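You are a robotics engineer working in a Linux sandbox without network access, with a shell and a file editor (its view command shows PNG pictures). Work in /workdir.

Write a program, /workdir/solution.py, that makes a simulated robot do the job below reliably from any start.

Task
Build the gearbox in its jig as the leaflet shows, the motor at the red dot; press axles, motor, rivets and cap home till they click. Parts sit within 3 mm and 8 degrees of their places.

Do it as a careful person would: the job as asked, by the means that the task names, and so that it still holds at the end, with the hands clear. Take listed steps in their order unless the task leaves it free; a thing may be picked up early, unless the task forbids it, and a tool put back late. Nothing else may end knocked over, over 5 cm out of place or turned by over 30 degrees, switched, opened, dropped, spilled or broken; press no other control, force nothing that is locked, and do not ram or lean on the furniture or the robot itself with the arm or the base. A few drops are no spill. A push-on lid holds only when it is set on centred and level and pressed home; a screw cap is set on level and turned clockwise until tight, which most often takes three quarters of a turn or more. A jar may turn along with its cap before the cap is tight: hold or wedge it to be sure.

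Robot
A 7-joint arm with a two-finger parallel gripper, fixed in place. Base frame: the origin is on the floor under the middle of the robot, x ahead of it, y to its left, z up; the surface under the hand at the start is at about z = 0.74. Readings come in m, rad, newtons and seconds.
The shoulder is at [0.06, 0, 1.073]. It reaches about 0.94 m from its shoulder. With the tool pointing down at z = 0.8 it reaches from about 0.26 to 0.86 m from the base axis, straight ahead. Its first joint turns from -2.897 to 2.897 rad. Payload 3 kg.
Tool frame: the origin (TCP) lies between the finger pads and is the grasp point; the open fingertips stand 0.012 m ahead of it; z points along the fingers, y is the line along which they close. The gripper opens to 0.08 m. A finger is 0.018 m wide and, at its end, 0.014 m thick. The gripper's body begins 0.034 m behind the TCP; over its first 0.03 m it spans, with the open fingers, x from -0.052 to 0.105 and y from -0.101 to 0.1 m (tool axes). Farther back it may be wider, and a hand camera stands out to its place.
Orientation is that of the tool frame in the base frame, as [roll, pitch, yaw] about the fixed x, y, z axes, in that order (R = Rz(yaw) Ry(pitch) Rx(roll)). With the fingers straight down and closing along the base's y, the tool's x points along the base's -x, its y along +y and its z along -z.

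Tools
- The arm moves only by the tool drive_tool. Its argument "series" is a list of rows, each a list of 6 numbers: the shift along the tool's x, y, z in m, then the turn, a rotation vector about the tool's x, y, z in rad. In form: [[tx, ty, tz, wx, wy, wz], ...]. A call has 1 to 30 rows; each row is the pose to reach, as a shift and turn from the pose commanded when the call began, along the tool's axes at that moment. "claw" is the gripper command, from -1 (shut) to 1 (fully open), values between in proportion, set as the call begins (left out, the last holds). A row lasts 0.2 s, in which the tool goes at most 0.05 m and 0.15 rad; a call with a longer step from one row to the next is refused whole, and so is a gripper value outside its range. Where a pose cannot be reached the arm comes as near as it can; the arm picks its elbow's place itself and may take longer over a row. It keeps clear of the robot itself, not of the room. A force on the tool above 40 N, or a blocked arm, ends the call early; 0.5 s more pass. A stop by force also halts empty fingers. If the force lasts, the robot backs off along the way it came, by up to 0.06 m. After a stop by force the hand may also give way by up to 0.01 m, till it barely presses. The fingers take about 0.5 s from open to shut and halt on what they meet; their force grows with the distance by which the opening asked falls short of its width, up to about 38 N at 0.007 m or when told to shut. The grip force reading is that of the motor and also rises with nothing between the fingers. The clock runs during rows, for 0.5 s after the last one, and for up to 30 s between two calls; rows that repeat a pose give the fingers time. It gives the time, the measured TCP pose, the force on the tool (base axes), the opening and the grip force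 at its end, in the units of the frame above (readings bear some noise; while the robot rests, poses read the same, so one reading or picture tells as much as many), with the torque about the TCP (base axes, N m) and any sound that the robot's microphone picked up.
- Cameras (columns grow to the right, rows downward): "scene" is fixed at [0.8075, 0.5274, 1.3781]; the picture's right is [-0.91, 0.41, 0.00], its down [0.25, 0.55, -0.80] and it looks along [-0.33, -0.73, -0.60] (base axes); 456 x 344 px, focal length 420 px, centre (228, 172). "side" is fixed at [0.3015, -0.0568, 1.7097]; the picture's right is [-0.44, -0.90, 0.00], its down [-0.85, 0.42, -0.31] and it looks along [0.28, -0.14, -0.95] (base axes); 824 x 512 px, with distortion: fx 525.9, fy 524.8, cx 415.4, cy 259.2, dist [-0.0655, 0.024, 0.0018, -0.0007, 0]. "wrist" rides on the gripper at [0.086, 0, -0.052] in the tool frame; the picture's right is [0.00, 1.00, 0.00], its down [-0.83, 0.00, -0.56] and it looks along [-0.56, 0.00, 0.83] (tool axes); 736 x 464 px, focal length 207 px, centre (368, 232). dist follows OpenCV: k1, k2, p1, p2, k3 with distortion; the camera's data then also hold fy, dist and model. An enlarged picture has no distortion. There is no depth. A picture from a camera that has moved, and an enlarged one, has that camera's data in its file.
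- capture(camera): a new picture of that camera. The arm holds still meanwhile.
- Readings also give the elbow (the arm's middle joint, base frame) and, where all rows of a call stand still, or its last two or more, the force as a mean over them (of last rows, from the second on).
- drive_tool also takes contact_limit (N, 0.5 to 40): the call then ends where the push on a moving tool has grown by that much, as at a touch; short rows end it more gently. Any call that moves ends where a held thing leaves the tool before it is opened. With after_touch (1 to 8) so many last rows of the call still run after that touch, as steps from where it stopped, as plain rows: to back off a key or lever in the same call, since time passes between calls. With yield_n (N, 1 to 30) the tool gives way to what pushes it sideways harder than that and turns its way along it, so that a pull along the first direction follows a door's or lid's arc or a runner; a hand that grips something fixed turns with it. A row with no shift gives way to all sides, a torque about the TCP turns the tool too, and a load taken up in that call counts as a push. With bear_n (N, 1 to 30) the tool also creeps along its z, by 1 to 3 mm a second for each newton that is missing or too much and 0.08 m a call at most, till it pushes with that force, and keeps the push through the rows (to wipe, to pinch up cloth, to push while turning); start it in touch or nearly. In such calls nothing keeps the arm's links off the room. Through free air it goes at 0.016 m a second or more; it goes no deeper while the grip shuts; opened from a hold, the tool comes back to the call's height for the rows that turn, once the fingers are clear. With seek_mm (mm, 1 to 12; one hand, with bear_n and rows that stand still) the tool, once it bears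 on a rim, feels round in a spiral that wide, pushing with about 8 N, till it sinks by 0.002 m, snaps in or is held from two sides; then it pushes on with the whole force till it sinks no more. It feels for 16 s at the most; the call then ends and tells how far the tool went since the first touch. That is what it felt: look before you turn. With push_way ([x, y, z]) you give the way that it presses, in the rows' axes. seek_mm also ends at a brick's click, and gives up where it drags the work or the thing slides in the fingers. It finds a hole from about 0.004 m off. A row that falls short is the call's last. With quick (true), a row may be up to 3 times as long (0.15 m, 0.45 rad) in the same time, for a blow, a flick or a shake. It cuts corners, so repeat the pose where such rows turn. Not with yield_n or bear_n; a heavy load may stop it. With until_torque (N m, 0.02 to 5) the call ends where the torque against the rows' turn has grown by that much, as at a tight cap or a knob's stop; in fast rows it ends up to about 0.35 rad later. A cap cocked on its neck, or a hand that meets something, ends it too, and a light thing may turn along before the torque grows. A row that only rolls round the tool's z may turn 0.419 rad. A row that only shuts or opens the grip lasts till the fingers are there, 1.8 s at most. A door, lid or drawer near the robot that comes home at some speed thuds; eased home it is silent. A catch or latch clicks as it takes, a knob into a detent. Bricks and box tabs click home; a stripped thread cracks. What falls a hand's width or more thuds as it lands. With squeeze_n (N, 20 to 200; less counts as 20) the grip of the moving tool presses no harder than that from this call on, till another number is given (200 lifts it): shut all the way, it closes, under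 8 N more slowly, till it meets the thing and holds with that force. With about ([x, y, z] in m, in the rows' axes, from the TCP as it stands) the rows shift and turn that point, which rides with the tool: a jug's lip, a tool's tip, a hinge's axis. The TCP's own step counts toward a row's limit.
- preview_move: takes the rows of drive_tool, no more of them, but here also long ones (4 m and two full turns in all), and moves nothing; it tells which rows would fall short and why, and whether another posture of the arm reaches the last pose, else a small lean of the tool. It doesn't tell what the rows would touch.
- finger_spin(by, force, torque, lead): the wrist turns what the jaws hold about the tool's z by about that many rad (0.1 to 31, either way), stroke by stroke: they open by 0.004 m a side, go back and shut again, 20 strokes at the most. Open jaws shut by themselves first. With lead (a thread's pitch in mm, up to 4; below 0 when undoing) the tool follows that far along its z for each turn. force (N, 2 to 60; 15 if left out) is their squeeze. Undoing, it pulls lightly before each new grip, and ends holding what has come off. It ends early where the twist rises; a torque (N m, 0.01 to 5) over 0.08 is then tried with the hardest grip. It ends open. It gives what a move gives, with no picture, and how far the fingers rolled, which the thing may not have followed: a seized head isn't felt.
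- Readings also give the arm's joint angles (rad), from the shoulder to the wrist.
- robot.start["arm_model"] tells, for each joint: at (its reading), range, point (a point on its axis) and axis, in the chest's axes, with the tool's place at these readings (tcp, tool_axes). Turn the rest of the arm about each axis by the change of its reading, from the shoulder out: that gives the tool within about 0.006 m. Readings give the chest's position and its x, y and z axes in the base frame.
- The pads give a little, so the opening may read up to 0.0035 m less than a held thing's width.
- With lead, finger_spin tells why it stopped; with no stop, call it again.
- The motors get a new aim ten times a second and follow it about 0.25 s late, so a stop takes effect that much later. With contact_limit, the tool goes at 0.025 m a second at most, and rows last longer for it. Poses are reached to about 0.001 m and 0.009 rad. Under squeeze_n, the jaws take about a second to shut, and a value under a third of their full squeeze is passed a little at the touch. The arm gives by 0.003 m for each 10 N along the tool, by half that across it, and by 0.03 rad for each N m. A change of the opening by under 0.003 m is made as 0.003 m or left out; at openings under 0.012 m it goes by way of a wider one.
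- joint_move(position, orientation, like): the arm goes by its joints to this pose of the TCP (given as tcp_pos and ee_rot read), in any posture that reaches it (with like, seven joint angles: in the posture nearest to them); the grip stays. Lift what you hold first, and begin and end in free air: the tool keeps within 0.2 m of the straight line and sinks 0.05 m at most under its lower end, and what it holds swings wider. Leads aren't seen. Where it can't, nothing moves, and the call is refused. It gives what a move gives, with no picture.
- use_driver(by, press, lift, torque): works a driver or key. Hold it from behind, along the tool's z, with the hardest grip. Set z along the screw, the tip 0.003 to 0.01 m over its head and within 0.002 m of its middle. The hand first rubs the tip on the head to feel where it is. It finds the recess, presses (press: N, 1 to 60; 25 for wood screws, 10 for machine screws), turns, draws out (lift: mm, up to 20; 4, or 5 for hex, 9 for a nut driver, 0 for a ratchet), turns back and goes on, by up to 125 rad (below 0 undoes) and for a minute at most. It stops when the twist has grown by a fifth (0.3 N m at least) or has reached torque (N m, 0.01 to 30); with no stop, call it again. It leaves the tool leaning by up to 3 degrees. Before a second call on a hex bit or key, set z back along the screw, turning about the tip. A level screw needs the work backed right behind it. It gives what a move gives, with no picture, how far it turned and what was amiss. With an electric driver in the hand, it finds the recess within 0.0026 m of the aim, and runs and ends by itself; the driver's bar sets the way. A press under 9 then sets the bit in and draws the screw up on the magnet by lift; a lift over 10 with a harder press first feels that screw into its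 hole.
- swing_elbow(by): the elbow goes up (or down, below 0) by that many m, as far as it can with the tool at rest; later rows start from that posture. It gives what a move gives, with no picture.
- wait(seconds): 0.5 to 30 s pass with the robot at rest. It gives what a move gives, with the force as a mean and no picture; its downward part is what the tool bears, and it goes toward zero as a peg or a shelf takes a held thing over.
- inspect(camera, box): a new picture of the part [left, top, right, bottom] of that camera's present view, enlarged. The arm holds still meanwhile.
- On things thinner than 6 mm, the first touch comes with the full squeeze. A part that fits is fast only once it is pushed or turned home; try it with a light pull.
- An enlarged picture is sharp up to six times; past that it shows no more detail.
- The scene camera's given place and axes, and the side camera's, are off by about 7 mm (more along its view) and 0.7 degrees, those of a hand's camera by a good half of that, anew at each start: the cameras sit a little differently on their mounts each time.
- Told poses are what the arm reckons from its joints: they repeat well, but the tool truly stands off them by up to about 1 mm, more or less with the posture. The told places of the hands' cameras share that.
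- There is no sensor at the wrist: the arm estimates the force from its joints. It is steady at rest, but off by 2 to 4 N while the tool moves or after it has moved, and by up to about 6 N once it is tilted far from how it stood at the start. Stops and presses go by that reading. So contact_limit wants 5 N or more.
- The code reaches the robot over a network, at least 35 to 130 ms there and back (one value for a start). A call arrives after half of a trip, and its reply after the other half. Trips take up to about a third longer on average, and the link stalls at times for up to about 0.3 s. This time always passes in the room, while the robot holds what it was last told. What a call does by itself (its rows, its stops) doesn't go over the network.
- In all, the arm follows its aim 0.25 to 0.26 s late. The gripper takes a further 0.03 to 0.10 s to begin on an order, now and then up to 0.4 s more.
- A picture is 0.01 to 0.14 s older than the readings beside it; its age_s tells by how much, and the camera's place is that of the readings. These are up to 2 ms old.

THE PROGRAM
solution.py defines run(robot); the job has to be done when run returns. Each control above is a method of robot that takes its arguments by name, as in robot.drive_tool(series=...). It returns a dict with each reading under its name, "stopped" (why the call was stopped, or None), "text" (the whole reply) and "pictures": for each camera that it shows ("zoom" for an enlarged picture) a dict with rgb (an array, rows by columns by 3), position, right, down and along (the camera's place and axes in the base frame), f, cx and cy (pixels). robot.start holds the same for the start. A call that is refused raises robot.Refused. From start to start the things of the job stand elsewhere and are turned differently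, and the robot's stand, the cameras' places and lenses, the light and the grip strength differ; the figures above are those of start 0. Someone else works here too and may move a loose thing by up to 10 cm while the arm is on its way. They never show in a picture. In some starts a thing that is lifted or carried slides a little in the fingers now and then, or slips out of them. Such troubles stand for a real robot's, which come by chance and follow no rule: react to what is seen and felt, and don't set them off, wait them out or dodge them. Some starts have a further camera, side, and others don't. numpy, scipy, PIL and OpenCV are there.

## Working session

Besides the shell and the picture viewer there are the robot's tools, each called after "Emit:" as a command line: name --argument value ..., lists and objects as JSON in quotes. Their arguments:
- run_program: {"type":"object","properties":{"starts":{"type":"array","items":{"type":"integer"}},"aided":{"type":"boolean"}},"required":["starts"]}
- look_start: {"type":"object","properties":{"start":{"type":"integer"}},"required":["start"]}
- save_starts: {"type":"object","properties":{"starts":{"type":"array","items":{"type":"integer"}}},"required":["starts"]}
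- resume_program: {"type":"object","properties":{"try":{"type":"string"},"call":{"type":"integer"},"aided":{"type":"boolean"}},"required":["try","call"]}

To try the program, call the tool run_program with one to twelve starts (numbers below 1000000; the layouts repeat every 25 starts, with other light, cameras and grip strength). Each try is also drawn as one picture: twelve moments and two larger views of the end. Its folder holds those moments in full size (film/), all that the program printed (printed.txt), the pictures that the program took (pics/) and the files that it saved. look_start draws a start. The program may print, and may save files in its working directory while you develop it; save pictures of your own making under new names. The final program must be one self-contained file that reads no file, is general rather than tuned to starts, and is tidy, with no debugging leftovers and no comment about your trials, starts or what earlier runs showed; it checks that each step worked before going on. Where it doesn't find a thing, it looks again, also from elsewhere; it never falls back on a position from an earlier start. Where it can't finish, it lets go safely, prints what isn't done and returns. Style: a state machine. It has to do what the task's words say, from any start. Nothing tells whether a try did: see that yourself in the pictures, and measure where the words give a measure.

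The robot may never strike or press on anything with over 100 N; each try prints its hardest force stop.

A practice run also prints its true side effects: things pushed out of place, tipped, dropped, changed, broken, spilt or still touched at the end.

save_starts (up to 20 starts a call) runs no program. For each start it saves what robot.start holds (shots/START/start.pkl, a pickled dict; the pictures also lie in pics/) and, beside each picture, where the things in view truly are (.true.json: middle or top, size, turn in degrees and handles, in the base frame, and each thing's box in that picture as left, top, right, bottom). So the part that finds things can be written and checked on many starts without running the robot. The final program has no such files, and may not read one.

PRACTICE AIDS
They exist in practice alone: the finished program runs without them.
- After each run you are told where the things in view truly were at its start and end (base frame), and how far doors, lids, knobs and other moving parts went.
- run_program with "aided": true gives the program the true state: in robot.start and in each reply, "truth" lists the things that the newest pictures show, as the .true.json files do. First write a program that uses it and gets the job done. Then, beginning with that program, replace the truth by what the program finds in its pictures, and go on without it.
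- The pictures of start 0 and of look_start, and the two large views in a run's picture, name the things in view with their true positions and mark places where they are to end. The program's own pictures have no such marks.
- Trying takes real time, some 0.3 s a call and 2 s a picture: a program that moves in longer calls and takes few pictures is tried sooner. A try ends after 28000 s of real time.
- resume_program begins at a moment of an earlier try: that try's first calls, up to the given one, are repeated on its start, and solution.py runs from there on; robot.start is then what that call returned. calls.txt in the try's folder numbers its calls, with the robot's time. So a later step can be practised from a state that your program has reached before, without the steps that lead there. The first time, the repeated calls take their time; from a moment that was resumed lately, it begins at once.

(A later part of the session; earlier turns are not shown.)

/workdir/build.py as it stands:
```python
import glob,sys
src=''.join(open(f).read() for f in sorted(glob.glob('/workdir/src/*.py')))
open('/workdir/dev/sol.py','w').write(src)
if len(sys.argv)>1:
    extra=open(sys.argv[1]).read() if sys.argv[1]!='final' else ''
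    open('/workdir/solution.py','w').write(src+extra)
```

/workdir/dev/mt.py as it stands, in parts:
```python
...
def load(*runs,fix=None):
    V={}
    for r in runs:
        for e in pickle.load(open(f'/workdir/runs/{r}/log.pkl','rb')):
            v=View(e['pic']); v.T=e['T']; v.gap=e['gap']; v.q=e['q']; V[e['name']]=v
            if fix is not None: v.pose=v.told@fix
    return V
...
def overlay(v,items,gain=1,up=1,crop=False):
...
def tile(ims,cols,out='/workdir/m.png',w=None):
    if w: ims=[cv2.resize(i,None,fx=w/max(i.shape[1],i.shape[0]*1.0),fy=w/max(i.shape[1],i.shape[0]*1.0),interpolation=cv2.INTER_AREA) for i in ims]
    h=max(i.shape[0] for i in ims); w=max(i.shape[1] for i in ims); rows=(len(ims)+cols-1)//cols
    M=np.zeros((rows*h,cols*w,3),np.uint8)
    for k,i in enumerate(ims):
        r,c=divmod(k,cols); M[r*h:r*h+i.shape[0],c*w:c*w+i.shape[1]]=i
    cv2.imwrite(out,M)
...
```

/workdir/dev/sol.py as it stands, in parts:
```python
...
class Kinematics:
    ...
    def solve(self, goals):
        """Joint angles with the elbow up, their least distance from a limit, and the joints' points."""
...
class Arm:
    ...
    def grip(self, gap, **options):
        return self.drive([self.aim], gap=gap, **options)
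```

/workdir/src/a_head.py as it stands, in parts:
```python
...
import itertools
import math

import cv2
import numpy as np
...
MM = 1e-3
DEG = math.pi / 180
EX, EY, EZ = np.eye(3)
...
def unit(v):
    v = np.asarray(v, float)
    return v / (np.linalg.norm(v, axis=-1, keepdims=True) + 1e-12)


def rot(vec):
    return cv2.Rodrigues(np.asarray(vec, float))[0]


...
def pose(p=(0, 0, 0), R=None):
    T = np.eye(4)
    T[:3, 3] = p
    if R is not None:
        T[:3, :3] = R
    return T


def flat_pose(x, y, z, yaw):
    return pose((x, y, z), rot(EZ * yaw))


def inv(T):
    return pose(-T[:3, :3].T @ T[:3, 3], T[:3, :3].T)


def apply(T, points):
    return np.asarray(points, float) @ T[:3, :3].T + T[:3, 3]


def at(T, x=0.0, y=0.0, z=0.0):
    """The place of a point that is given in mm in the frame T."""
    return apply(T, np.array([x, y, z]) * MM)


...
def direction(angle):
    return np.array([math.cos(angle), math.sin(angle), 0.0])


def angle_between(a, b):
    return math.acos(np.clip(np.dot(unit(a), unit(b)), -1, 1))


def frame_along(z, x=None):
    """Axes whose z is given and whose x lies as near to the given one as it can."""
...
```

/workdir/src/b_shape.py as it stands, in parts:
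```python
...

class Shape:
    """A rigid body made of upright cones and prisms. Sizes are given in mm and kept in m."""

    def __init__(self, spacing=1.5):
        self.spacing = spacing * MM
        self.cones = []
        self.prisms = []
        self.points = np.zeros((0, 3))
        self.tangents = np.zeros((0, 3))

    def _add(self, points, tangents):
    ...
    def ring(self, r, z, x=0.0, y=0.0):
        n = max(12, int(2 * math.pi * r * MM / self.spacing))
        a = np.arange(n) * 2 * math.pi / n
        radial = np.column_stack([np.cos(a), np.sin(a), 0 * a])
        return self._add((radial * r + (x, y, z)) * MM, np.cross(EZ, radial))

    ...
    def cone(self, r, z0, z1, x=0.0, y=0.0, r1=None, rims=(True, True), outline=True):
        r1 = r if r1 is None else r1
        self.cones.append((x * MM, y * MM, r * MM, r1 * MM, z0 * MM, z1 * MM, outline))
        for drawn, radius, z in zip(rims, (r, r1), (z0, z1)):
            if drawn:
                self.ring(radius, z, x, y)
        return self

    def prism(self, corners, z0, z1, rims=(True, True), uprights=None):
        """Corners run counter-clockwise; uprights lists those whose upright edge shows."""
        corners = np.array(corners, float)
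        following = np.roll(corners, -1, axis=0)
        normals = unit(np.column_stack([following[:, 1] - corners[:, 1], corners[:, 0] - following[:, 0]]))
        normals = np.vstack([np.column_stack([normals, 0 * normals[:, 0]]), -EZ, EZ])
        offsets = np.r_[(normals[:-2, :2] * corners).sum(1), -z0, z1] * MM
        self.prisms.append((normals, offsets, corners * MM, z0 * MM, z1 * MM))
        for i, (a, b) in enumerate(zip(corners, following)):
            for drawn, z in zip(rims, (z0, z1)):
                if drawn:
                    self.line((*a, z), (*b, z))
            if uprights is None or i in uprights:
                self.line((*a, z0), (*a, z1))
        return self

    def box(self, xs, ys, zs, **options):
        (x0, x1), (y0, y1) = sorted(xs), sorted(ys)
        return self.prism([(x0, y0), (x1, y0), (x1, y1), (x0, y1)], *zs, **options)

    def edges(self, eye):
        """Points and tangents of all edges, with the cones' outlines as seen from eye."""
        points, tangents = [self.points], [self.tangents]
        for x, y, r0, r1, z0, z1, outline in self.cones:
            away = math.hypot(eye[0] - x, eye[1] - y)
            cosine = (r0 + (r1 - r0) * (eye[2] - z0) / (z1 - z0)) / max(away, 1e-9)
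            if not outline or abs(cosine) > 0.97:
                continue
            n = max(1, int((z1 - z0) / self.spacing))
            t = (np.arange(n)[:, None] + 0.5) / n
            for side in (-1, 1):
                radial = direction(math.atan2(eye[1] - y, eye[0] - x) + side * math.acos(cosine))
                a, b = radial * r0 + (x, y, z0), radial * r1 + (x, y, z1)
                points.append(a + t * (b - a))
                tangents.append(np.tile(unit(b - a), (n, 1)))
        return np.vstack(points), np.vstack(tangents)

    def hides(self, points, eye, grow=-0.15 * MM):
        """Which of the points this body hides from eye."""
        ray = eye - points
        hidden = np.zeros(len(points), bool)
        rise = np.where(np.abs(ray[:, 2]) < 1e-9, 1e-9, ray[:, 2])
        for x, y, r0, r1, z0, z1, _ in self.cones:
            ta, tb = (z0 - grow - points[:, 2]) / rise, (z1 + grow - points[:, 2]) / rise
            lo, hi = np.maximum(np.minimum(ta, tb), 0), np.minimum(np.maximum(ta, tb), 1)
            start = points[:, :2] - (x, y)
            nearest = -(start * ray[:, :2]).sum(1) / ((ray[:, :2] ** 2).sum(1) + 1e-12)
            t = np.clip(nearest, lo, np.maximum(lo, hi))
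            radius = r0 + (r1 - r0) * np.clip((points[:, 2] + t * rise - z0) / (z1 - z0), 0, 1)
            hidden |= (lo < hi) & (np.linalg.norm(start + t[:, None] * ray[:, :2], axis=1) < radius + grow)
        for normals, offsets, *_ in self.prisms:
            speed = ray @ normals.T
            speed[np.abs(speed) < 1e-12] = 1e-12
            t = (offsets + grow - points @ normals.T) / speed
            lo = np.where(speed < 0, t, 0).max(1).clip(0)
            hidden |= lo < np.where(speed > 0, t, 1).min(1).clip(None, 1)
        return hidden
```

View /workdir/m.png

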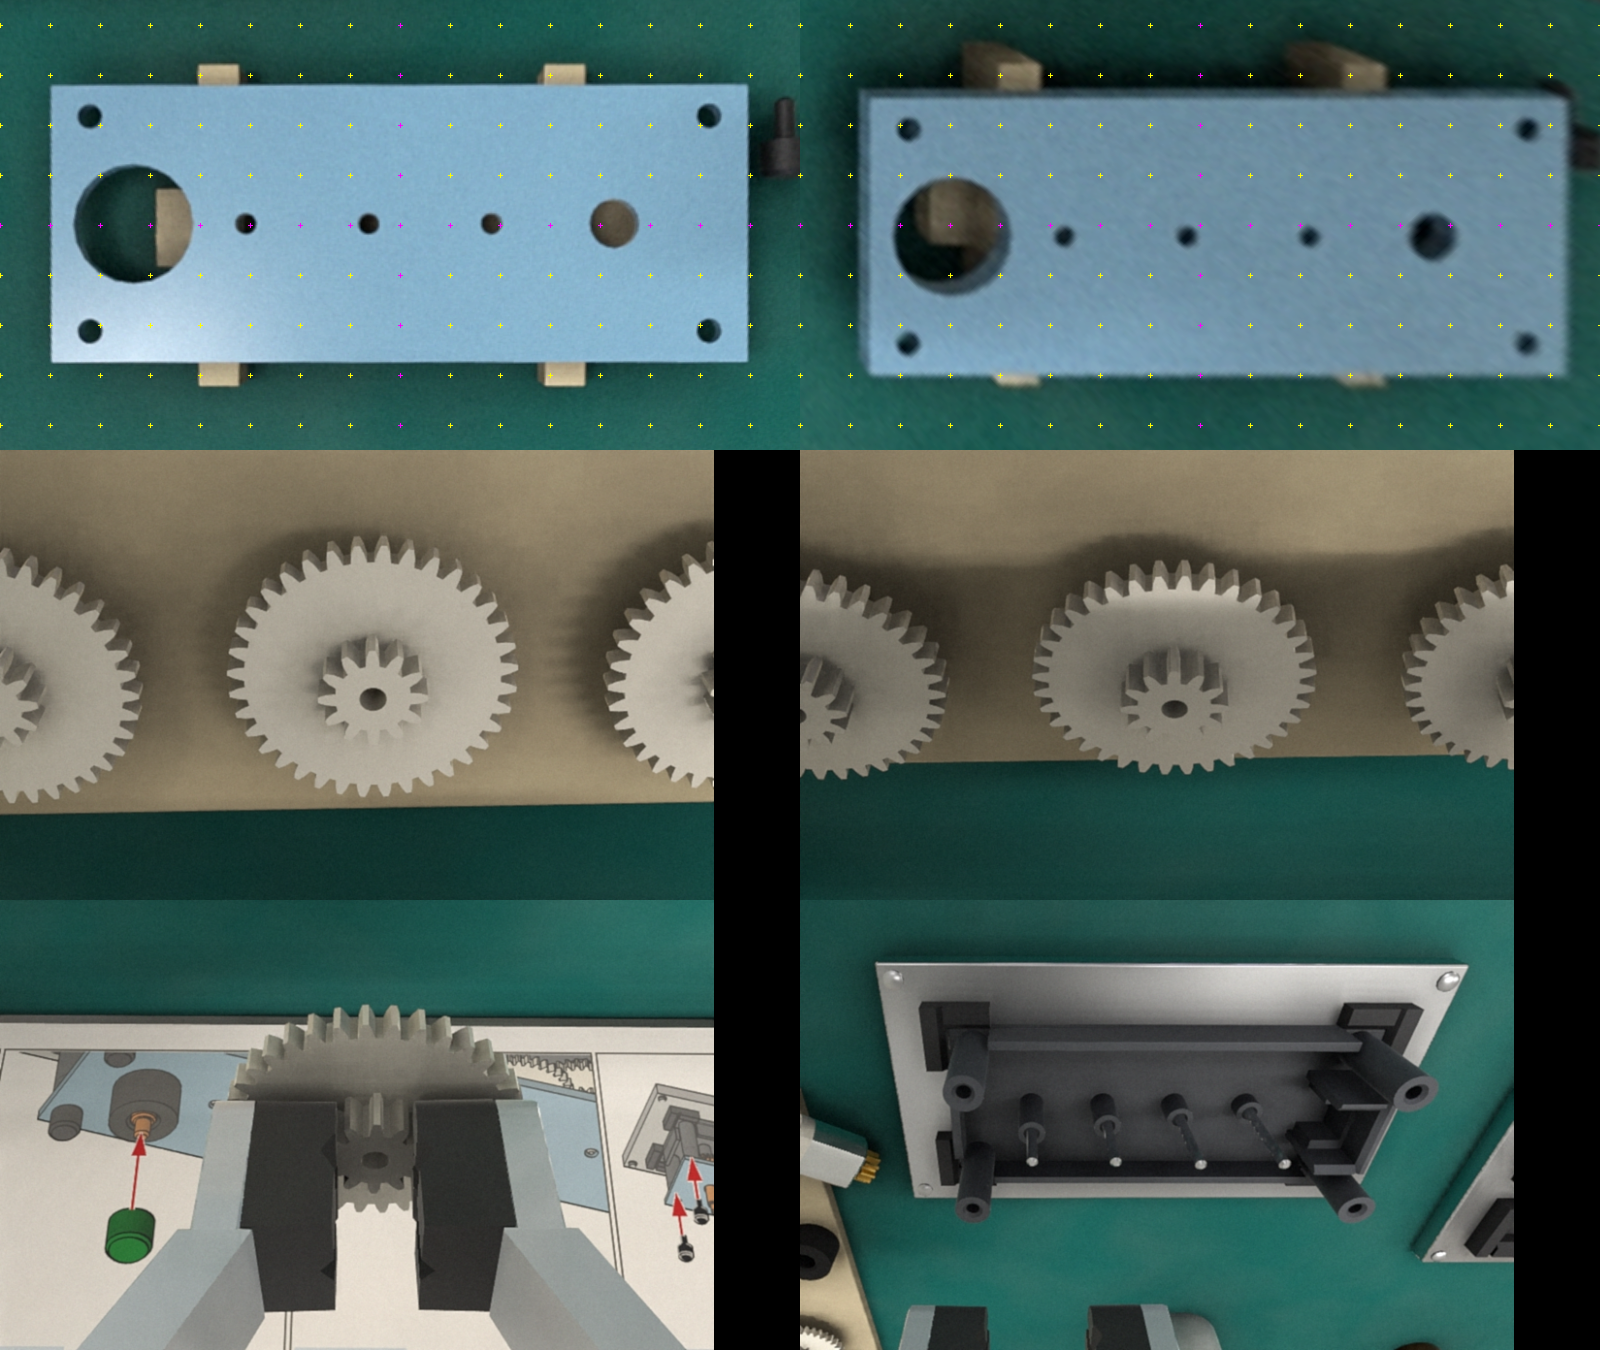

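```bash
cd /workdir && python - <<'E'
s=open('src/b_shape.py').read()
s=s.replace('''        self.cones = []
        self.prisms = []
''','''        self.cones = []
        self.prisms = []
        self.outlines = []
        self.blocks = []
''')
s=s.replace('''        self.cones.append((x * MM, y * MM, r * MM, r1 * MM, z0 * MM, z1 * MM, outline))
        for drawn, radius, z in zip(rims, (r, r1), (z0, z1)):
''','''        self.cones.append(np.array([x, y, r, r1, z0, z1]) * MM)
        if outline:
            self.outlines.append((*self.cones[-1], 1.0))
        self.blocks.append(np.vstack([circle(20) * r + (x, y, z0), circle(20) * r1 + (x, y, z1)]) * MM)
        for drawn, radius, z in zip(rims, (r, r1), (z0, z1)):
''')
s=s.replace('''        n = max(12, int(2 * math.pi * r * MM / self.spacing))
        a = np.arange(n) * 2 * math.pi / n
        radial = np.column_stack([np.cos(a), np.sin(a), 0 * a])
''','''        radial = circle(max(12, int(2 * math.pi * r * MM / self.spacing)))
''')
s=s.replace('''        self.prisms.append((normals, offsets, corners * MM, z0 * MM, z1 * MM))
''','''        self.prisms.append((normals, offsets))
        self.blocks.append(np.array([(*corner, z) for z in (z0, z1) for corner in corners]) * MM)
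''')
s=s.replace('''    def edges(self, eye):''','''    def barrel(self, r, half, z0, z1, rims=(True, True)):
        """A cylinder with two flats, at x = half and x = -half."""
        angles = np.linspace(-1, 1, 9) * math.asin(half / r)
        side = np.column_stack([-np.sin(angles), np.cos(angles)]) * r
        self.outlines.append((0.0, 0.0, r * MM, r * MM, z0 * MM, z1 * MM, half / r))
        return self.prism(np.vstack([side, -side]), z0, z1, rims, uprights=(0, 8, 9, 17))

    @property
    def corners(self):
        return np.vstack(self.blocks)

    def edges(self, eye):''')
s=s.replace('''        for x, y, r0, r1, z0, z1, outline in self.cones:
            away''','''        for x, y, r0, r1, z0, z1, widest in self.outlines:
            away''')
s=s.replace("if not outline or abs(cosine) > 0.97:","if abs(cosine) > 0.97:")
s=s.replace('''                points.append(a + t * (b - a))
                tangents.append(np.tile(unit(b - a), (n, 1)))
''','''                if abs(radial[0]) <= widest:
                    points.append(a + t * (b - a))
                    tangents.append(np.tile(unit(b - a), (n, 1)))
''')
s=s.replace("for x, y, r0, r1, z0, z1, _ in self.cones:","for x, y, r0, r1, z0, z1 in self.cones:")
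s=s.replace("for normals, offsets, *_ in self.prisms:","for normals, offsets in self.prisms:")
s=s.replace('''class Shape:''','''def circle(count):
    angles = np.arange(count) * 2 * math.pi / count
    return np.column_stack([np.cos(angles), np.sin(angles), 0 * angles])


class Shape:''')
open('src/b_shape.py','w').write(s)
s=open('src/a_head.py').read()
s=s.replace("import math\n","import math\nfrom dataclasses import dataclass\n")
open('src/a_head.py','w').write(s)
E
cat > src/c_models.py <<'E'
# ---------------------------------------------------------------- the kit (sizes in mm)

AXLE_X = (-30, -6, 18, 42)
BOSS_TOPS = (10, 14, 18, 22)
POSTS = ((-60.5, -21), (-60.5, 21), (60.5, -21), (60.5, 21))
MOTOR_X = -52
AXLE_CUPS = [(-126 + 36 * i, -58) for i in range(4)]
RIVET_CUPS = [(18 + 36 * i, -58) for i in range(4)]
GEAR_PEGS = [(-125 + 50 * i, 55) for i in range(4)]
MOTOR_RING = (-125, -2)
RED_DOT = (-82.7, 0, 8)
SIDES = (-1, 1)
TOP_ONLY = (False, True)


def board_shape():
    shape = Shape(2.0).box((-155, 155), (-85, 85), (0, 6))
    for place in AXLE_CUPS:
        shape.cone(5.5, 6, 17, *place).ring(2.36, 17, *place)
    for place in RIVET_CUPS:
        shape.cone(4.4, 6, 18, *place).ring(2.4, 18, *place)
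    for place in GEAR_PEGS:
        shape.cone(5.8, 6, 14, *place)
    return shape.cone(9.4, 6, 17, *MOTOR_RING).ring(6.4, 17, *MOTOR_RING)


def jig_shape():
    shape = Shape(2.0).box((-87.5, 87.5), (-45.5, 45.5), (0, 8)).ring(4, 8, RED_DOT[0])
    for x, y in itertools.product(SIDES, SIDES):
        shape.box((54.4 * x, 75.4 * x), (27.4 * y, 34.4 * y), (8, 14))
        shape.box((68.4 * x, 75.4 * x), (13.4 * y, 27.4 * y), (8, 14))
    return shape


def case_shape():
    shape = Shape().box((-68, 68), (-27, 27), (0, 4))
    shape.box((65.2, 68), (-16, 16), (4, 14), rims=TOP_ONLY)
    shape.box((-64.7, -61), (-10.3, 10.3), (4, 25), rims=TOP_ONLY, uprights=())
    for side in SIDES:
        shape.box((-55, 55), (24.2 * side, 27 * side), (4, 14), rims=TOP_ONLY)
        shape.box((-61, -48), (10.3 * side, 13 * side), (4, 25), rims=TOP_ONLY)
    for place in POSTS:
        shape.cone(5.5, 4, 34, *place).ring(3.1, 34, *place)
    for x, top in zip(AXLE_X, BOSS_TOPS):
        shape.cone(4.1, 4, top, x).ring(2.45, top, x)
    return shape


def plate_shape():
    shape = Shape().box((-68, 68), (-27, 27), (0, 3)).ring(11.63, 3, MOTOR_X).ring(4.76, 3, AXLE_X[3])
    for place in POSTS:
        shape.ring(2.36, 3, *place)
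    for x in AXLE_X[:3]:
        shape.ring(2.03, 3, x)
    return shape


def rest_shape():
    shape = Shape().box((-48, 48), (-8, 8), (0, 9))
    for side in SIDES:
        shape.box((30.5 * side, 38.5 * side), (-32, 32), (0, 9))
    return shape


def wheel_shape():
    return Shape(0.8).cone(16.75, 0, 3, outline=False).cone(19, 0, 3, outline=False)


def motor_shape():
    shape = Shape(0.7).barrel(10.1, 7.2, 7, 26.7).barrel(10.1, 7.2, 26.7, 31.7, rims=TOP_ONLY).cone(3, 31.7, 33.5)
    return shape.cone(4.6, 0, 6.5, rims=(False, False), outline=False)


@dataclass(eq=False)
class Kind:
    """A sort of part. Its z points up in the gearbox, from its underside."""
    name: str
    colour: str
    shape: Shape
    height: float
    width: float            # between the pads
    band: tuple             # the stretch of z that the pads may hold
    length: float = 0.0     # of the flat sides that the pads hold; 0 for a round part
    shelf: float = 0.0      # the top of a wheel that the fingers must stay above
    flips: bool = False     # alike at both ends

    @property
    def round(self):
        return self.length == 0 and self.name != "motor"


def sleeve(colour, height):
    shape = Shape(0.5).cone(4.5, 0, height).ring(1.7, 0).ring(1.7, height)
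    return Kind(colour + " sleeve", colour, shape, height, 9, (0, height), flips=True)


CASE = Kind("case", "grey", case_shape(), 34, 54, (1, 14), length=110)
PLATE = Kind("plate", "sky", plate_shape(), 3, 54, (0, 3), length=136)
AXLE = Kind("axle", "steel", Shape(0.6).cone(1.5, 0.7, 31.3).ring(0.8, 32).ring(0.8, 0), 32, 3, (1, 31), flips=True)
GEAR = Kind("white gear", "white", wheel_shape().cone(4.75, 3, 7.5, outline=False).ring(7, 7.5).ring(1.7, 7.5),
            7.5, 10.5, (3, 7.5), shelf=3)
OUTPUT = Kind("output gear", "orange", wheel_shape().cone(3.9, 3, 27).cone(2.5, 27, 33), 33, 7.8, (3, 27), shelf=3)
MOTOR = Kind("motor", "brass", motor_shape(), 32, 20, (8, 31.5))
SLEEVES = [sleeve("red", 16), sleeve("yellow", 12), sleeve("blue", 8)]
RIVET = Kind("rivet", "black", Shape(0.5).cone(1.8, 0.6, 9).cone(4.75, 9, 15.4), 16, 9.5, (9, 16))
ROLLER = Kind("roller", "black", Shape(0.8).cone(10.9, 0, 12).ring(4.6, 0).ring(4.6, 12), 12, 21, (0, 12), flips=True)
CAP = Kind("cap", "green", Shape(0.6).cone(7, 0, 8).cone(7, 8, 9, r1=6, rims=TOP_ONLY).ring(2.7, 0), 9, 14, (0, 8.5))
BOARD, JIG, REST = board_shape(), jig_shape(), rest_shape()


E
cat > src/f_plan.py <<'E'


# ---------------------------------------------------------------- room for the hand

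def skin(sections, spacing):
    """Points over a body whose sections across z are rectangles (z, x0, x1, y0, y1); the first one is its face."""
    sections = np.array(sections, float)
    points = []
    for i, (a, b) in enumerate(zip(sections, sections[1:])):
        for t in np.linspace(0, 1, math.ceil(abs(b[0] - a[0]) / (1.5 * spacing)) + 1)[min(i, 1):]:
            z, x0, x1, y0, y1 = a + t * (b - a)
            xs, ys = (np.linspace(lo, hi, math.ceil(abs(hi - lo) / spacing) + 1) for lo, hi in ((x0, x1), (y0, y1)))
            points += [(x, y, z) for x in xs for y in ys
                       if z == sections[0, 0] or x in (xs[0], xs[-1]) or y in (ys[0], ys[-1])]
    return np.array(points) * MM


def finger_points(shut, opened):
    """The space that both fingers sweep between two openings (mm)."""
    inner, outer = shut / 2, opened / 2
    one = np.vstack([skin([(12, -9, 9, inner, outer + 14), (-2, -9, 9, inner, outer + 18)], 3.5),
                     skin([(-8, -10, 10, inner, outer + 21), (-20, -10.5, 10.5, inner, outer + 26)], 6)])
    return np.vstack([one, one * (1, -1, 1)])


BODY = np.vstack([
    skin([(-36, -20, 20, -98, 98), (-50, -22, 22, -102, 102)], 11),
    skin([(-70, -26, 26, -104, 104), (-126, -33, 33, -104, 104)], 26),
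    skin([(-45, -52, -20, -19, 19), (-85, -52, -20, -19, 19)], 11),
    skin([(-49, 86, 93, -14, 14), (-59, 72, 105, -14, 14), (-72, 70, 111, -14, 14), (-90, 50, 100, -14, 14)], 11),
    *(circle(14) * 58 * MM - EZ * depth * MM for depth in range(120, 300, 35))])
WRIST_BALL = 75 * MM * np.vstack([circle(8), circle(6) * 0.7 - 0.7 * EZ, -EZ])


class Relief:
    """The height of everything round a place, widened by each of some margins."""

    def __init__(self, heights, origin, cell, margins):
        self.origin, self.cell = origin, cell
        sizes = [2 * round(margin * MM / cell) + 1 for margin in margins]
        self.maps = [cv2.dilate(heights, cv2.getStructuringElement(cv2.MORPH_ELLIPSE, (n, n))) for n in sizes]

    def room(self, points):
        """For each margin, by how much the rows of points stay above everything."""
        cells = ((points[..., :2] - self.origin) / self.cell + 0.5).astype(np.int32).clip(0, len(self.maps[0]) - 1)
        index = cells[..., 1] * len(self.maps[0]) + cells[..., 0]
        return [(points[..., 2] - heights.ravel()[index]).min(-1) for heights in self.maps]


def carried(tools, points):
    return points.astype(np.float32) @ tools[:, :3, :3].transpose(0, 2, 1).astype(np.float32) + \
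        tools[:, None, :3, 3].astype(np.float32)


class Site:
    """Rates poses of the tool near one place: how well the arm reaches them and how much room the hand has."""

    def __init__(self, joints, near, far):
        self.joints, self.near, self.far = joints, near, far

    def reach(self, tools):
        keys = np.round(np.hstack([tools[:, :3, 3] / (8 * MM), tools[:, :3, 1:3].reshape(-1, 6) * 40]))
        _, first, back = np.unique(keys, axis=0, return_index=True, return_inverse=True)
        q, room, points = self.joints.solve(tools[first])
        balls = np.concatenate([(points[:, 5] + t * (points[:, 3] - points[:, 5]))[:, None] + WRIST_BALL
                                for t in (0.0, 0.25, 0.5)], 1)
        cost = (np.maximum(0.35 - room, 0) / 0.25) ** 2 + (np.maximum(np.abs(q[:, 4]) - 1.7, 0) / 0.5) ** 2
        return np.where((room > 0.06) & (self.far.room(balls)[0] > 0), cost, np.inf)[back.ravel()]

    def body(self, tools):
        tight, wide = self.far.room(carried(tools, BODY))
        return np.where(tight > 2.4 * MM, 0.4 * (wide < 2.4 * MM) + np.maximum(1 - tight / (8 * MM), 0) * 0.4, np.inf)

    def fingers(self, tools, points):
        rooms = np.array(self.near.room(carried(tools, points))) < 0.6 * MM
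        return np.where(rooms[0], np.inf, 0.8 * rooms[1] + 0.3 * rooms[2])

    def rate(self, tools, points):
        shape = tools.shape[:-2]
        tools = tools.reshape(-1, 4, 4)
        tilt = np.arccos(np.clip(-tools[:, 2, 2], -1, 1))
        bearing = self.joints.bearing(tools[:, :3, 3])
        turned = 1 + tools[:, 0, 0] * np.cos(bearing) + tools[:, 1, 0] * np.sin(bearing)
        cost = np.where(tilt < 60 * DEG, 0.6 * (tilt / (30 * DEG)) ** 2 + 0.12 * turned, np.inf)
        for test in (self.reach, self.body, lambda rows: self.fingers(rows, points)):
            left = np.isfinite(cost)
            if left.any():
                cost[left] += test(tools[left])
        return cost.reshape(shape)


# ---------------------------------------------------------------- grasps

OPENING = 6.0
LEANS = np.array([0, 4, 8, 12, 16, 20, 25, 30, 34, 38, 42, 45, 48, 50, 52]) * DEG
PAD_CORNERS = np.array([(x, 0, z) for x in (-9, 9) for z in (12, -6)]) * MM


@dataclass
class Grasp:
    cost: float
    tool: np.ndarray        # where the tool takes the part
    part: np.ndarray        # the part's pose at that moment
    width: float
    goal: object = None
    spot: np.ndarray = None     # the part's pose when it is let go


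def tilt_of(T):
    return angle_between(T[:3, 2], EZ)


def spins(centre, count):
    """Turns about the upright line through a point."""
    return np.array([pose(centre) @ flat_pose(0, 0, 0, a) @ pose(-centre) for a in np.arange(count) * 2 * math.pi / count])


def settled(kind, T):
    """A round part's pose with its y level, and stood plumb where it nearly is."""
    if not kind.round:
        return T
    middle, axis = at(T, z=kind.height / 2), T[:3, 2]
    if abs(axis[2]) > math.cos(5 * DEG):
        axis = EZ * np.sign(axis[2])
    return pose(middle - axis * kind.height / 2 * MM, frame_along(axis, -EZ))


def closings(kind, T):
    """The ways to close on a part: direction, width, the points that the pads may meet, their weight, a cost."""
    zs = np.arange(kind.band[0] + 0.25, kind.band[1], 0.5)
    line = np.outer(zs, EZ) * MM
    share = 0.5 / min(9.0, kind.band[1] - kind.band[0])
    plumb = abs(T[2, 2]) > math.cos(5 * DEG)
    if kind.length:
        strip = np.vstack([line + EX * x * MM for x in np.arange(-kind.length / 2, kind.length / 2, 2)])
        ways = [(T[:3, 1], kind.width, strip, share / 8, 0.0)]
    elif kind is MOTOR and plumb:
        ways = [(T[:3, :3] @ direction(a * DEG), 20, line, share, c) for a, c in ((90, 0.0), (65, 0.4), (115, 0.4))]
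        ways.append((T[:3, 0], 14.5, line, share, 0.2))
    elif kind is MOTOR:
        across = unit(np.cross(EZ, T[:3, 2]))
        ways = [(across, 20, line, share, 0.0) if abs(across @ T[:3, 1]) > 0.75 else (T[:3, 0], 14.5, line, share, 0.3)]
    else:
        ways = [(T[:3, 1], kind.width, line, share, 0.0)]
    if abs(T[2, 2]) < 0.35 and not kind.length and not kind.shelf:
        face = np.vstack([circle(12) * r * MM for r in (0.6, 1.4)]) + EZ * kind.height / 2 * MM
        ways.append((T[:3, 2], kind.height, face, 1 / 24, 1.5))
    if kind.round and plumb:
        return ways
    return [(side * way[0], *way[1:]) for way in ways for side in SIDES]


def holds(kind, T, closing, patch, weight):
    """Poses of the tool that close along one direction on a part, and the cost of each for its grip."""
    patch = apply(T, patch)
    middle = patch.mean(0)
    base = frame_along(np.cross(np.cross(closing, -EZ), closing), np.cross(closing, -EZ))
    ahead, down = base[:, 0], base[:, 2]
    lowest = (apply(T, kind.shape.corners) @ down).max()
    if kind.shelf and T[2, 2] > 0.99:
        lowest = at(T, z=kind.shelf) @ down
    span = np.abs((patch - middle) @ ahead).max() / MM
    shifts = np.arange(-60, 61, 10.0) if kind.length else np.arange(-24, 24.1, 1.5)
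    shifts = shifts[np.abs(shifts) < span + (0 if kind.length else 7)]
    rises = np.r_[-4, -2, 0.8, 1.6, 2.6, 4, 5.5, 7, 8.5, np.arange(10, 28, 2)]
    tools = []
    for lean in np.r_[-LEANS[:0:-1], LEANS]:
        R = base @ rot(EY * lean)
        corners = PAD_CORNERS @ R.T
        centre = R @ np.array([-5.5 * np.sin(2 * lean), 0, 7]) * MM
        for shift, rise in itertools.product(shifts, rises):
            depth = lowest - rise * MM - (corners @ down).max() - middle @ down
            tools.append(pose(middle + ahead * (shift * MM - centre @ ahead) + down * depth, R))
    tools = np.array(tools)
    seen = np.einsum("hpi,hij->hpj", patch - tools[:, None, :3, 3], tools[:, :3, :3]) / MM
    inside = np.minimum(np.minimum(9 - np.abs(seen[..., 0]), 12 - seen[..., 2]), seen[..., 2] + 6)
    cover = np.clip(inside / 2, 0, 1) * weight
    share = cover.sum(1)
    contact = (cover[..., None] * seen).sum(1) / np.maximum(share, 1e-9)[:, None]
    cost = 3 * (1 - np.minimum(share, 1)) ** 2 + 0.3 * (contact[:, 0] / 6) ** 2 + 0.2 * ((contact[:, 2] - 6) / 6) ** 2
    body = np.einsum("hpi,hij->hpj", apply(T, kind.shape.corners) - tools[:, None, :3, 3], tools[:, :3, :3]) / MM
    good = (share > 0.25) & (body[..., 2].min(1) > -31)
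    if kind.length:
        cost += (((tools[:, :3, 3] - middle) @ ahead) / (40 * MM)) ** 2
    if kind.shelf:
        good &= ((carried(tools, PAD_CORNERS) - T[:3, 3]) @ T[:3, 2]).min(1) > (kind.shelf + 0.6) * MM
    return tools[good], cost[good]


def ways_to_take(kind, T, site):
    """For each way of closing, the holds that have room, cheapest first."""
    T = settled(kind, T)
    turns = spins(T[:3, 3], 24 if kind.round and abs(T[2, 2]) > 0.9999 else 1)
    for closing, width, patch, weight, extra in closings(kind, T):
        tools, cost = holds(kind, T, closing, patch, weight)
        if len(tools):
            rated = site.rate(turns @ tools[:, None], finger_points(width, width + OPENING))
            cost = cost + extra + rated.min(1) + (closing[2] / 0.2) ** 2
            best = rated.argmin(1)
            order = [i for i in np.argsort(cost) if np.isfinite(cost[i])]
            yield [Grasp(cost[i], turns[best[i]] @ tools[i], turns[best[i]] @ T, width) for i in order]


def cheapest_move(ways, goal, site):
    """The grasp, and the pose among a goal's, that together cost least."""
    best = None
    for grasps in ways:
        for first in range(0, len(grasps), 40):
            batch = grasps[first:first + 40]
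            if best and batch[0].cost >= best.cost:
                break
            width = batch[0].width
            in_part = np.array([inv(g.part) @ g.tool for g in batch])
            cost = site.rate(goal.poses @ in_part[:, None], finger_points(width, width + OPENING - 2)) + goal.costs
            cost += np.array([g.cost for g in batch])[:, None]
            i, j = np.unravel_index(cost.argmin(), cost.shape)
            if cost[i, j] < (best.cost if best else np.inf):
                best = Grasp(cost[i, j], batch[i].tool, batch[i].part, width, goal, goal.poses[j])
    return best
E
python build.py && cat > dev/t3.py <<'E'
from mt import *
fix=pickle.load(open('/workdir/dev/fix0.pkl','rb'))
V=load('007_start0','008_start0','012_start0',fix=fix)
C=flat_pose(.49774,-.107,.74,71.02*DEG); J=flat_pose(.62055,.04785,.74,-89.72*DEG); B=flat_pose(.7068,-.2297,.74,-88.79*DEG)
ims=[overlay(V['case_obl'],[(CASE.shape,C)],2),overlay(V['case1'],[(CASE.shape,C)],2),overlay(V['jig1'],[(JIG,J)]),overlay(V['board1'],[(BOARD,B)])]
tile(ims,2); print(len(BODY),len(finger_points(9,15)))
E
cd dev; python t3.py
```

```text
424 350
```

View /workdir/m.png

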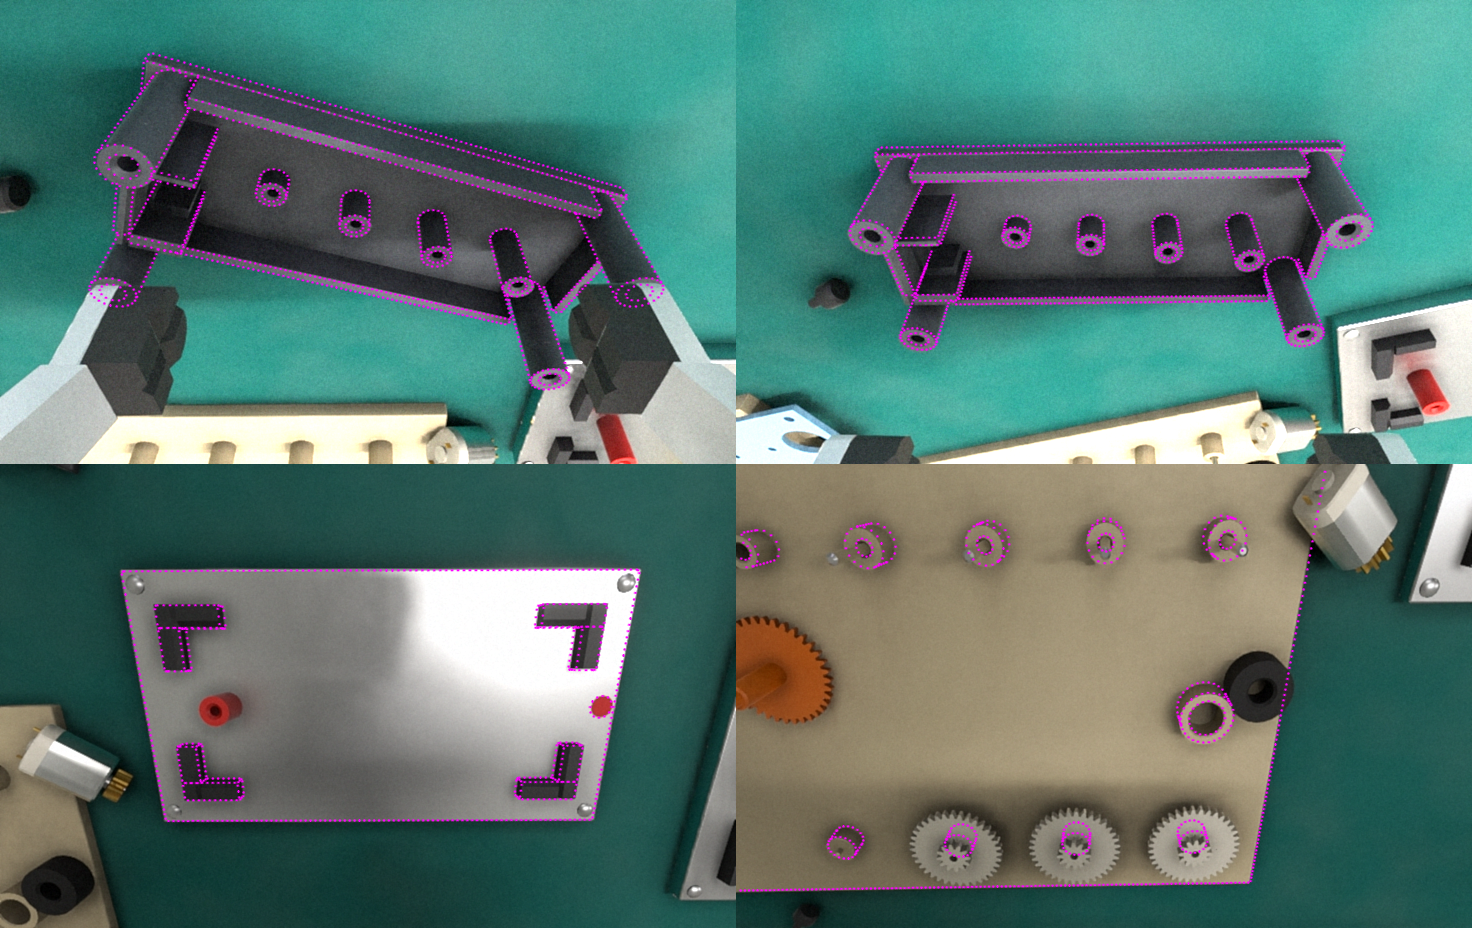

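```bash
cd /workdir && python - <<'E'
s=open('src/c_models.py').read()
s=s.replace('''        shape.box((54.4 * x, 75.4 * x), (27.4 * y, 34.4 * y), (8, 14))
        shape.box((68.4 * x, 75.4 * x), (13.4 * y, 27.4 * y), (8, 14))
''','''        for chamfer, zs, rims in ((0, (8, 12), (True, False)), (2, (12, 14), TOP_ONLY)):
            shape.box((54.4 * x, 75.4 * x), ((27.4 + chamfer) * y, 34.4 * y), zs, rims=rims)
            shape.box(((68.4 + chamfer) * x, 75.4 * x), (13.4 * y, 34.4 * y), zs, rims=rims)
''')
open('src/c_models.py','w').write(s)
E
cat > dev/truth.py <<'E'
import json,numpy as np
def things(s):
    seen={}
    for c in ['side','scene','wrist']:
        try: d=json.load(open(f'/workdir/shots/{s%25}/pics/000_{c}.true.json'))
        except: continue
        for t in d['things']: seen[(t['name'],tuple(t['centre']))]=t
    return list(seen.values())
def board(s):
    g=[t for t in things(s) if t['name']=='white gear']; a=np.radians(g[0]['yaw']); c=np.mean([t['centre'][:2] for t in g],0)
    R=np.array([[np.cos(a),-np.sin(a)],[np.sin(a),np.cos(a)]]); return c-R@[-.075,.055],a,R
E
cd dev && python - <<'E'
from truth import *
import cv2
im=np.full((900,1300,3),255,np.uint8)
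P=lambda p:(int(650+p[0]*1200),int(250-p[1]*1200))
cv2.rectangle(im,P((-.155,.085)),P((.155,-.085)),(0,0,0)); cv2.rectangle(im,P((-.279-.0875,-.08+.045)),P((-.279+.0875,-.08-.045)),(0,0,0))
allp=[]
for s in range(25):
    c,a,R=board(s); r=R.T@(np.array([.06,0])-c); cv2.putText(im,str(s),P(r*[1,.8]),0,.5,(0,0,255)); 
    for t in things(s):
        p=R.T@(np.array(t['centre'][:2])-c); allp.append(p); n=t['name']
        col=(0,0,0) if 'rivet' in n else (0,128,255) if 'orange' in n else (255,0,0) if 'plate' in n else (128,128,128) if 'case' in n else (200,0,200) if 'motor' in n else (0,160,0)
        cv2.circle(im,P(p),7 if 'case' in n or 'plate' in n else 3,col,-1)
    print(s,(r*1000).round(),end='; ')
print(np.min(allp,0),np.max(allp,0))
cv2.imwrite('/workdir/m.png',im)
E
```

```text
0 [-241. -643.]; 1 [-185. -728.]; 2 [-220. -678.]; 3 [-185. -728.]; 4 [-185. -728.]; 5 [-117. -726.]; 6 [-177. -660.]; 7 [-227. -660.]; 8 [-172. -670.]; 9 [-128. -660.]; 10 [-185. -728.]; 11 [-127. -660.]; 12 [-127. -660.]; 13 [-127. -660.]; 14 [-277. -660.]; 15 [-135. -778.]; 16 [-228. -660.]; 17 [-205. -660.]; 18 [ -85. -778.]; 19 [-127. -660.]; 20 [-236. -730.]; 21 [-127. -660.]; 22 [-143. -740.]; 23 [-127. -660.]; 24 [-327. -660.]; [-0.33073695 -0.336     ] [0.2278774 0.141    ]
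```

View /workdir/m.png

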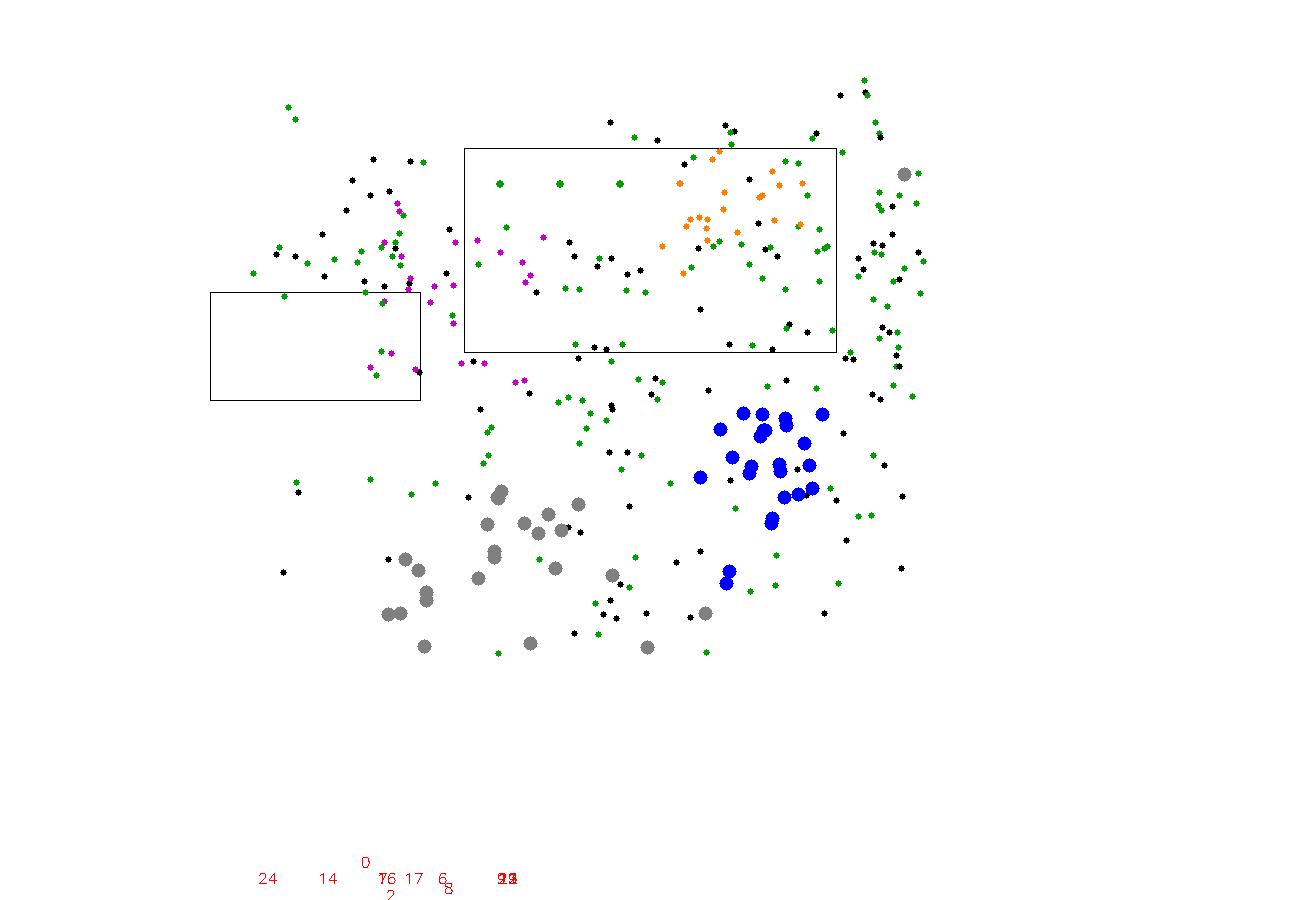

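```bash
cd /workdir && python build.py && cat > dev/t4.py <<'E'
from mt import *
fix=pickle.load(open('/workdir/dev/fix0.pkl','rb'))
V=load('008_start0',fix=fix)
def finger(d):
    # z of the shape = tool x ; shape x = tool y (outward), shape y = tool z
    s=Shape(0.6)
    s.prism([(d['i'],d['r']),(d['b'],d['r']),(d['b'],d['t']),(d['i'],d['t'])],-d['w'],d['w'])
    s.prism([(d['b'],d['r2']),(d['o'],d['r2']),(d['o'],d['t']),(d['b'],d['t'])],-d['w'],d['w'])
    return s
d=dict(i=0.5,r=-6,b=9.5,t=12,w=8.75,o=14,r2=-6)
def fposes(v):
    g=v.gap/2
    return [v.T@pose((0,s*g,0),np.column_stack([s*EY,EZ,s*EX])) for s in(1,-1)]
ims=[]
for n in('fing80','fing60','fing40','fing20'):
    v=V[n]; print(v.f,v.gap); ims.append(overlay(v,[(finger(d),T) for T in fposes(v)],1.6,up=2 if n!='fing80' else 2,crop=True))
tile(ims,1)
E
cd dev; python t4.py
```

```text
538.4 0.0799
538.4 0.0598
538.4 0.0401
1035.4 0.0201
```

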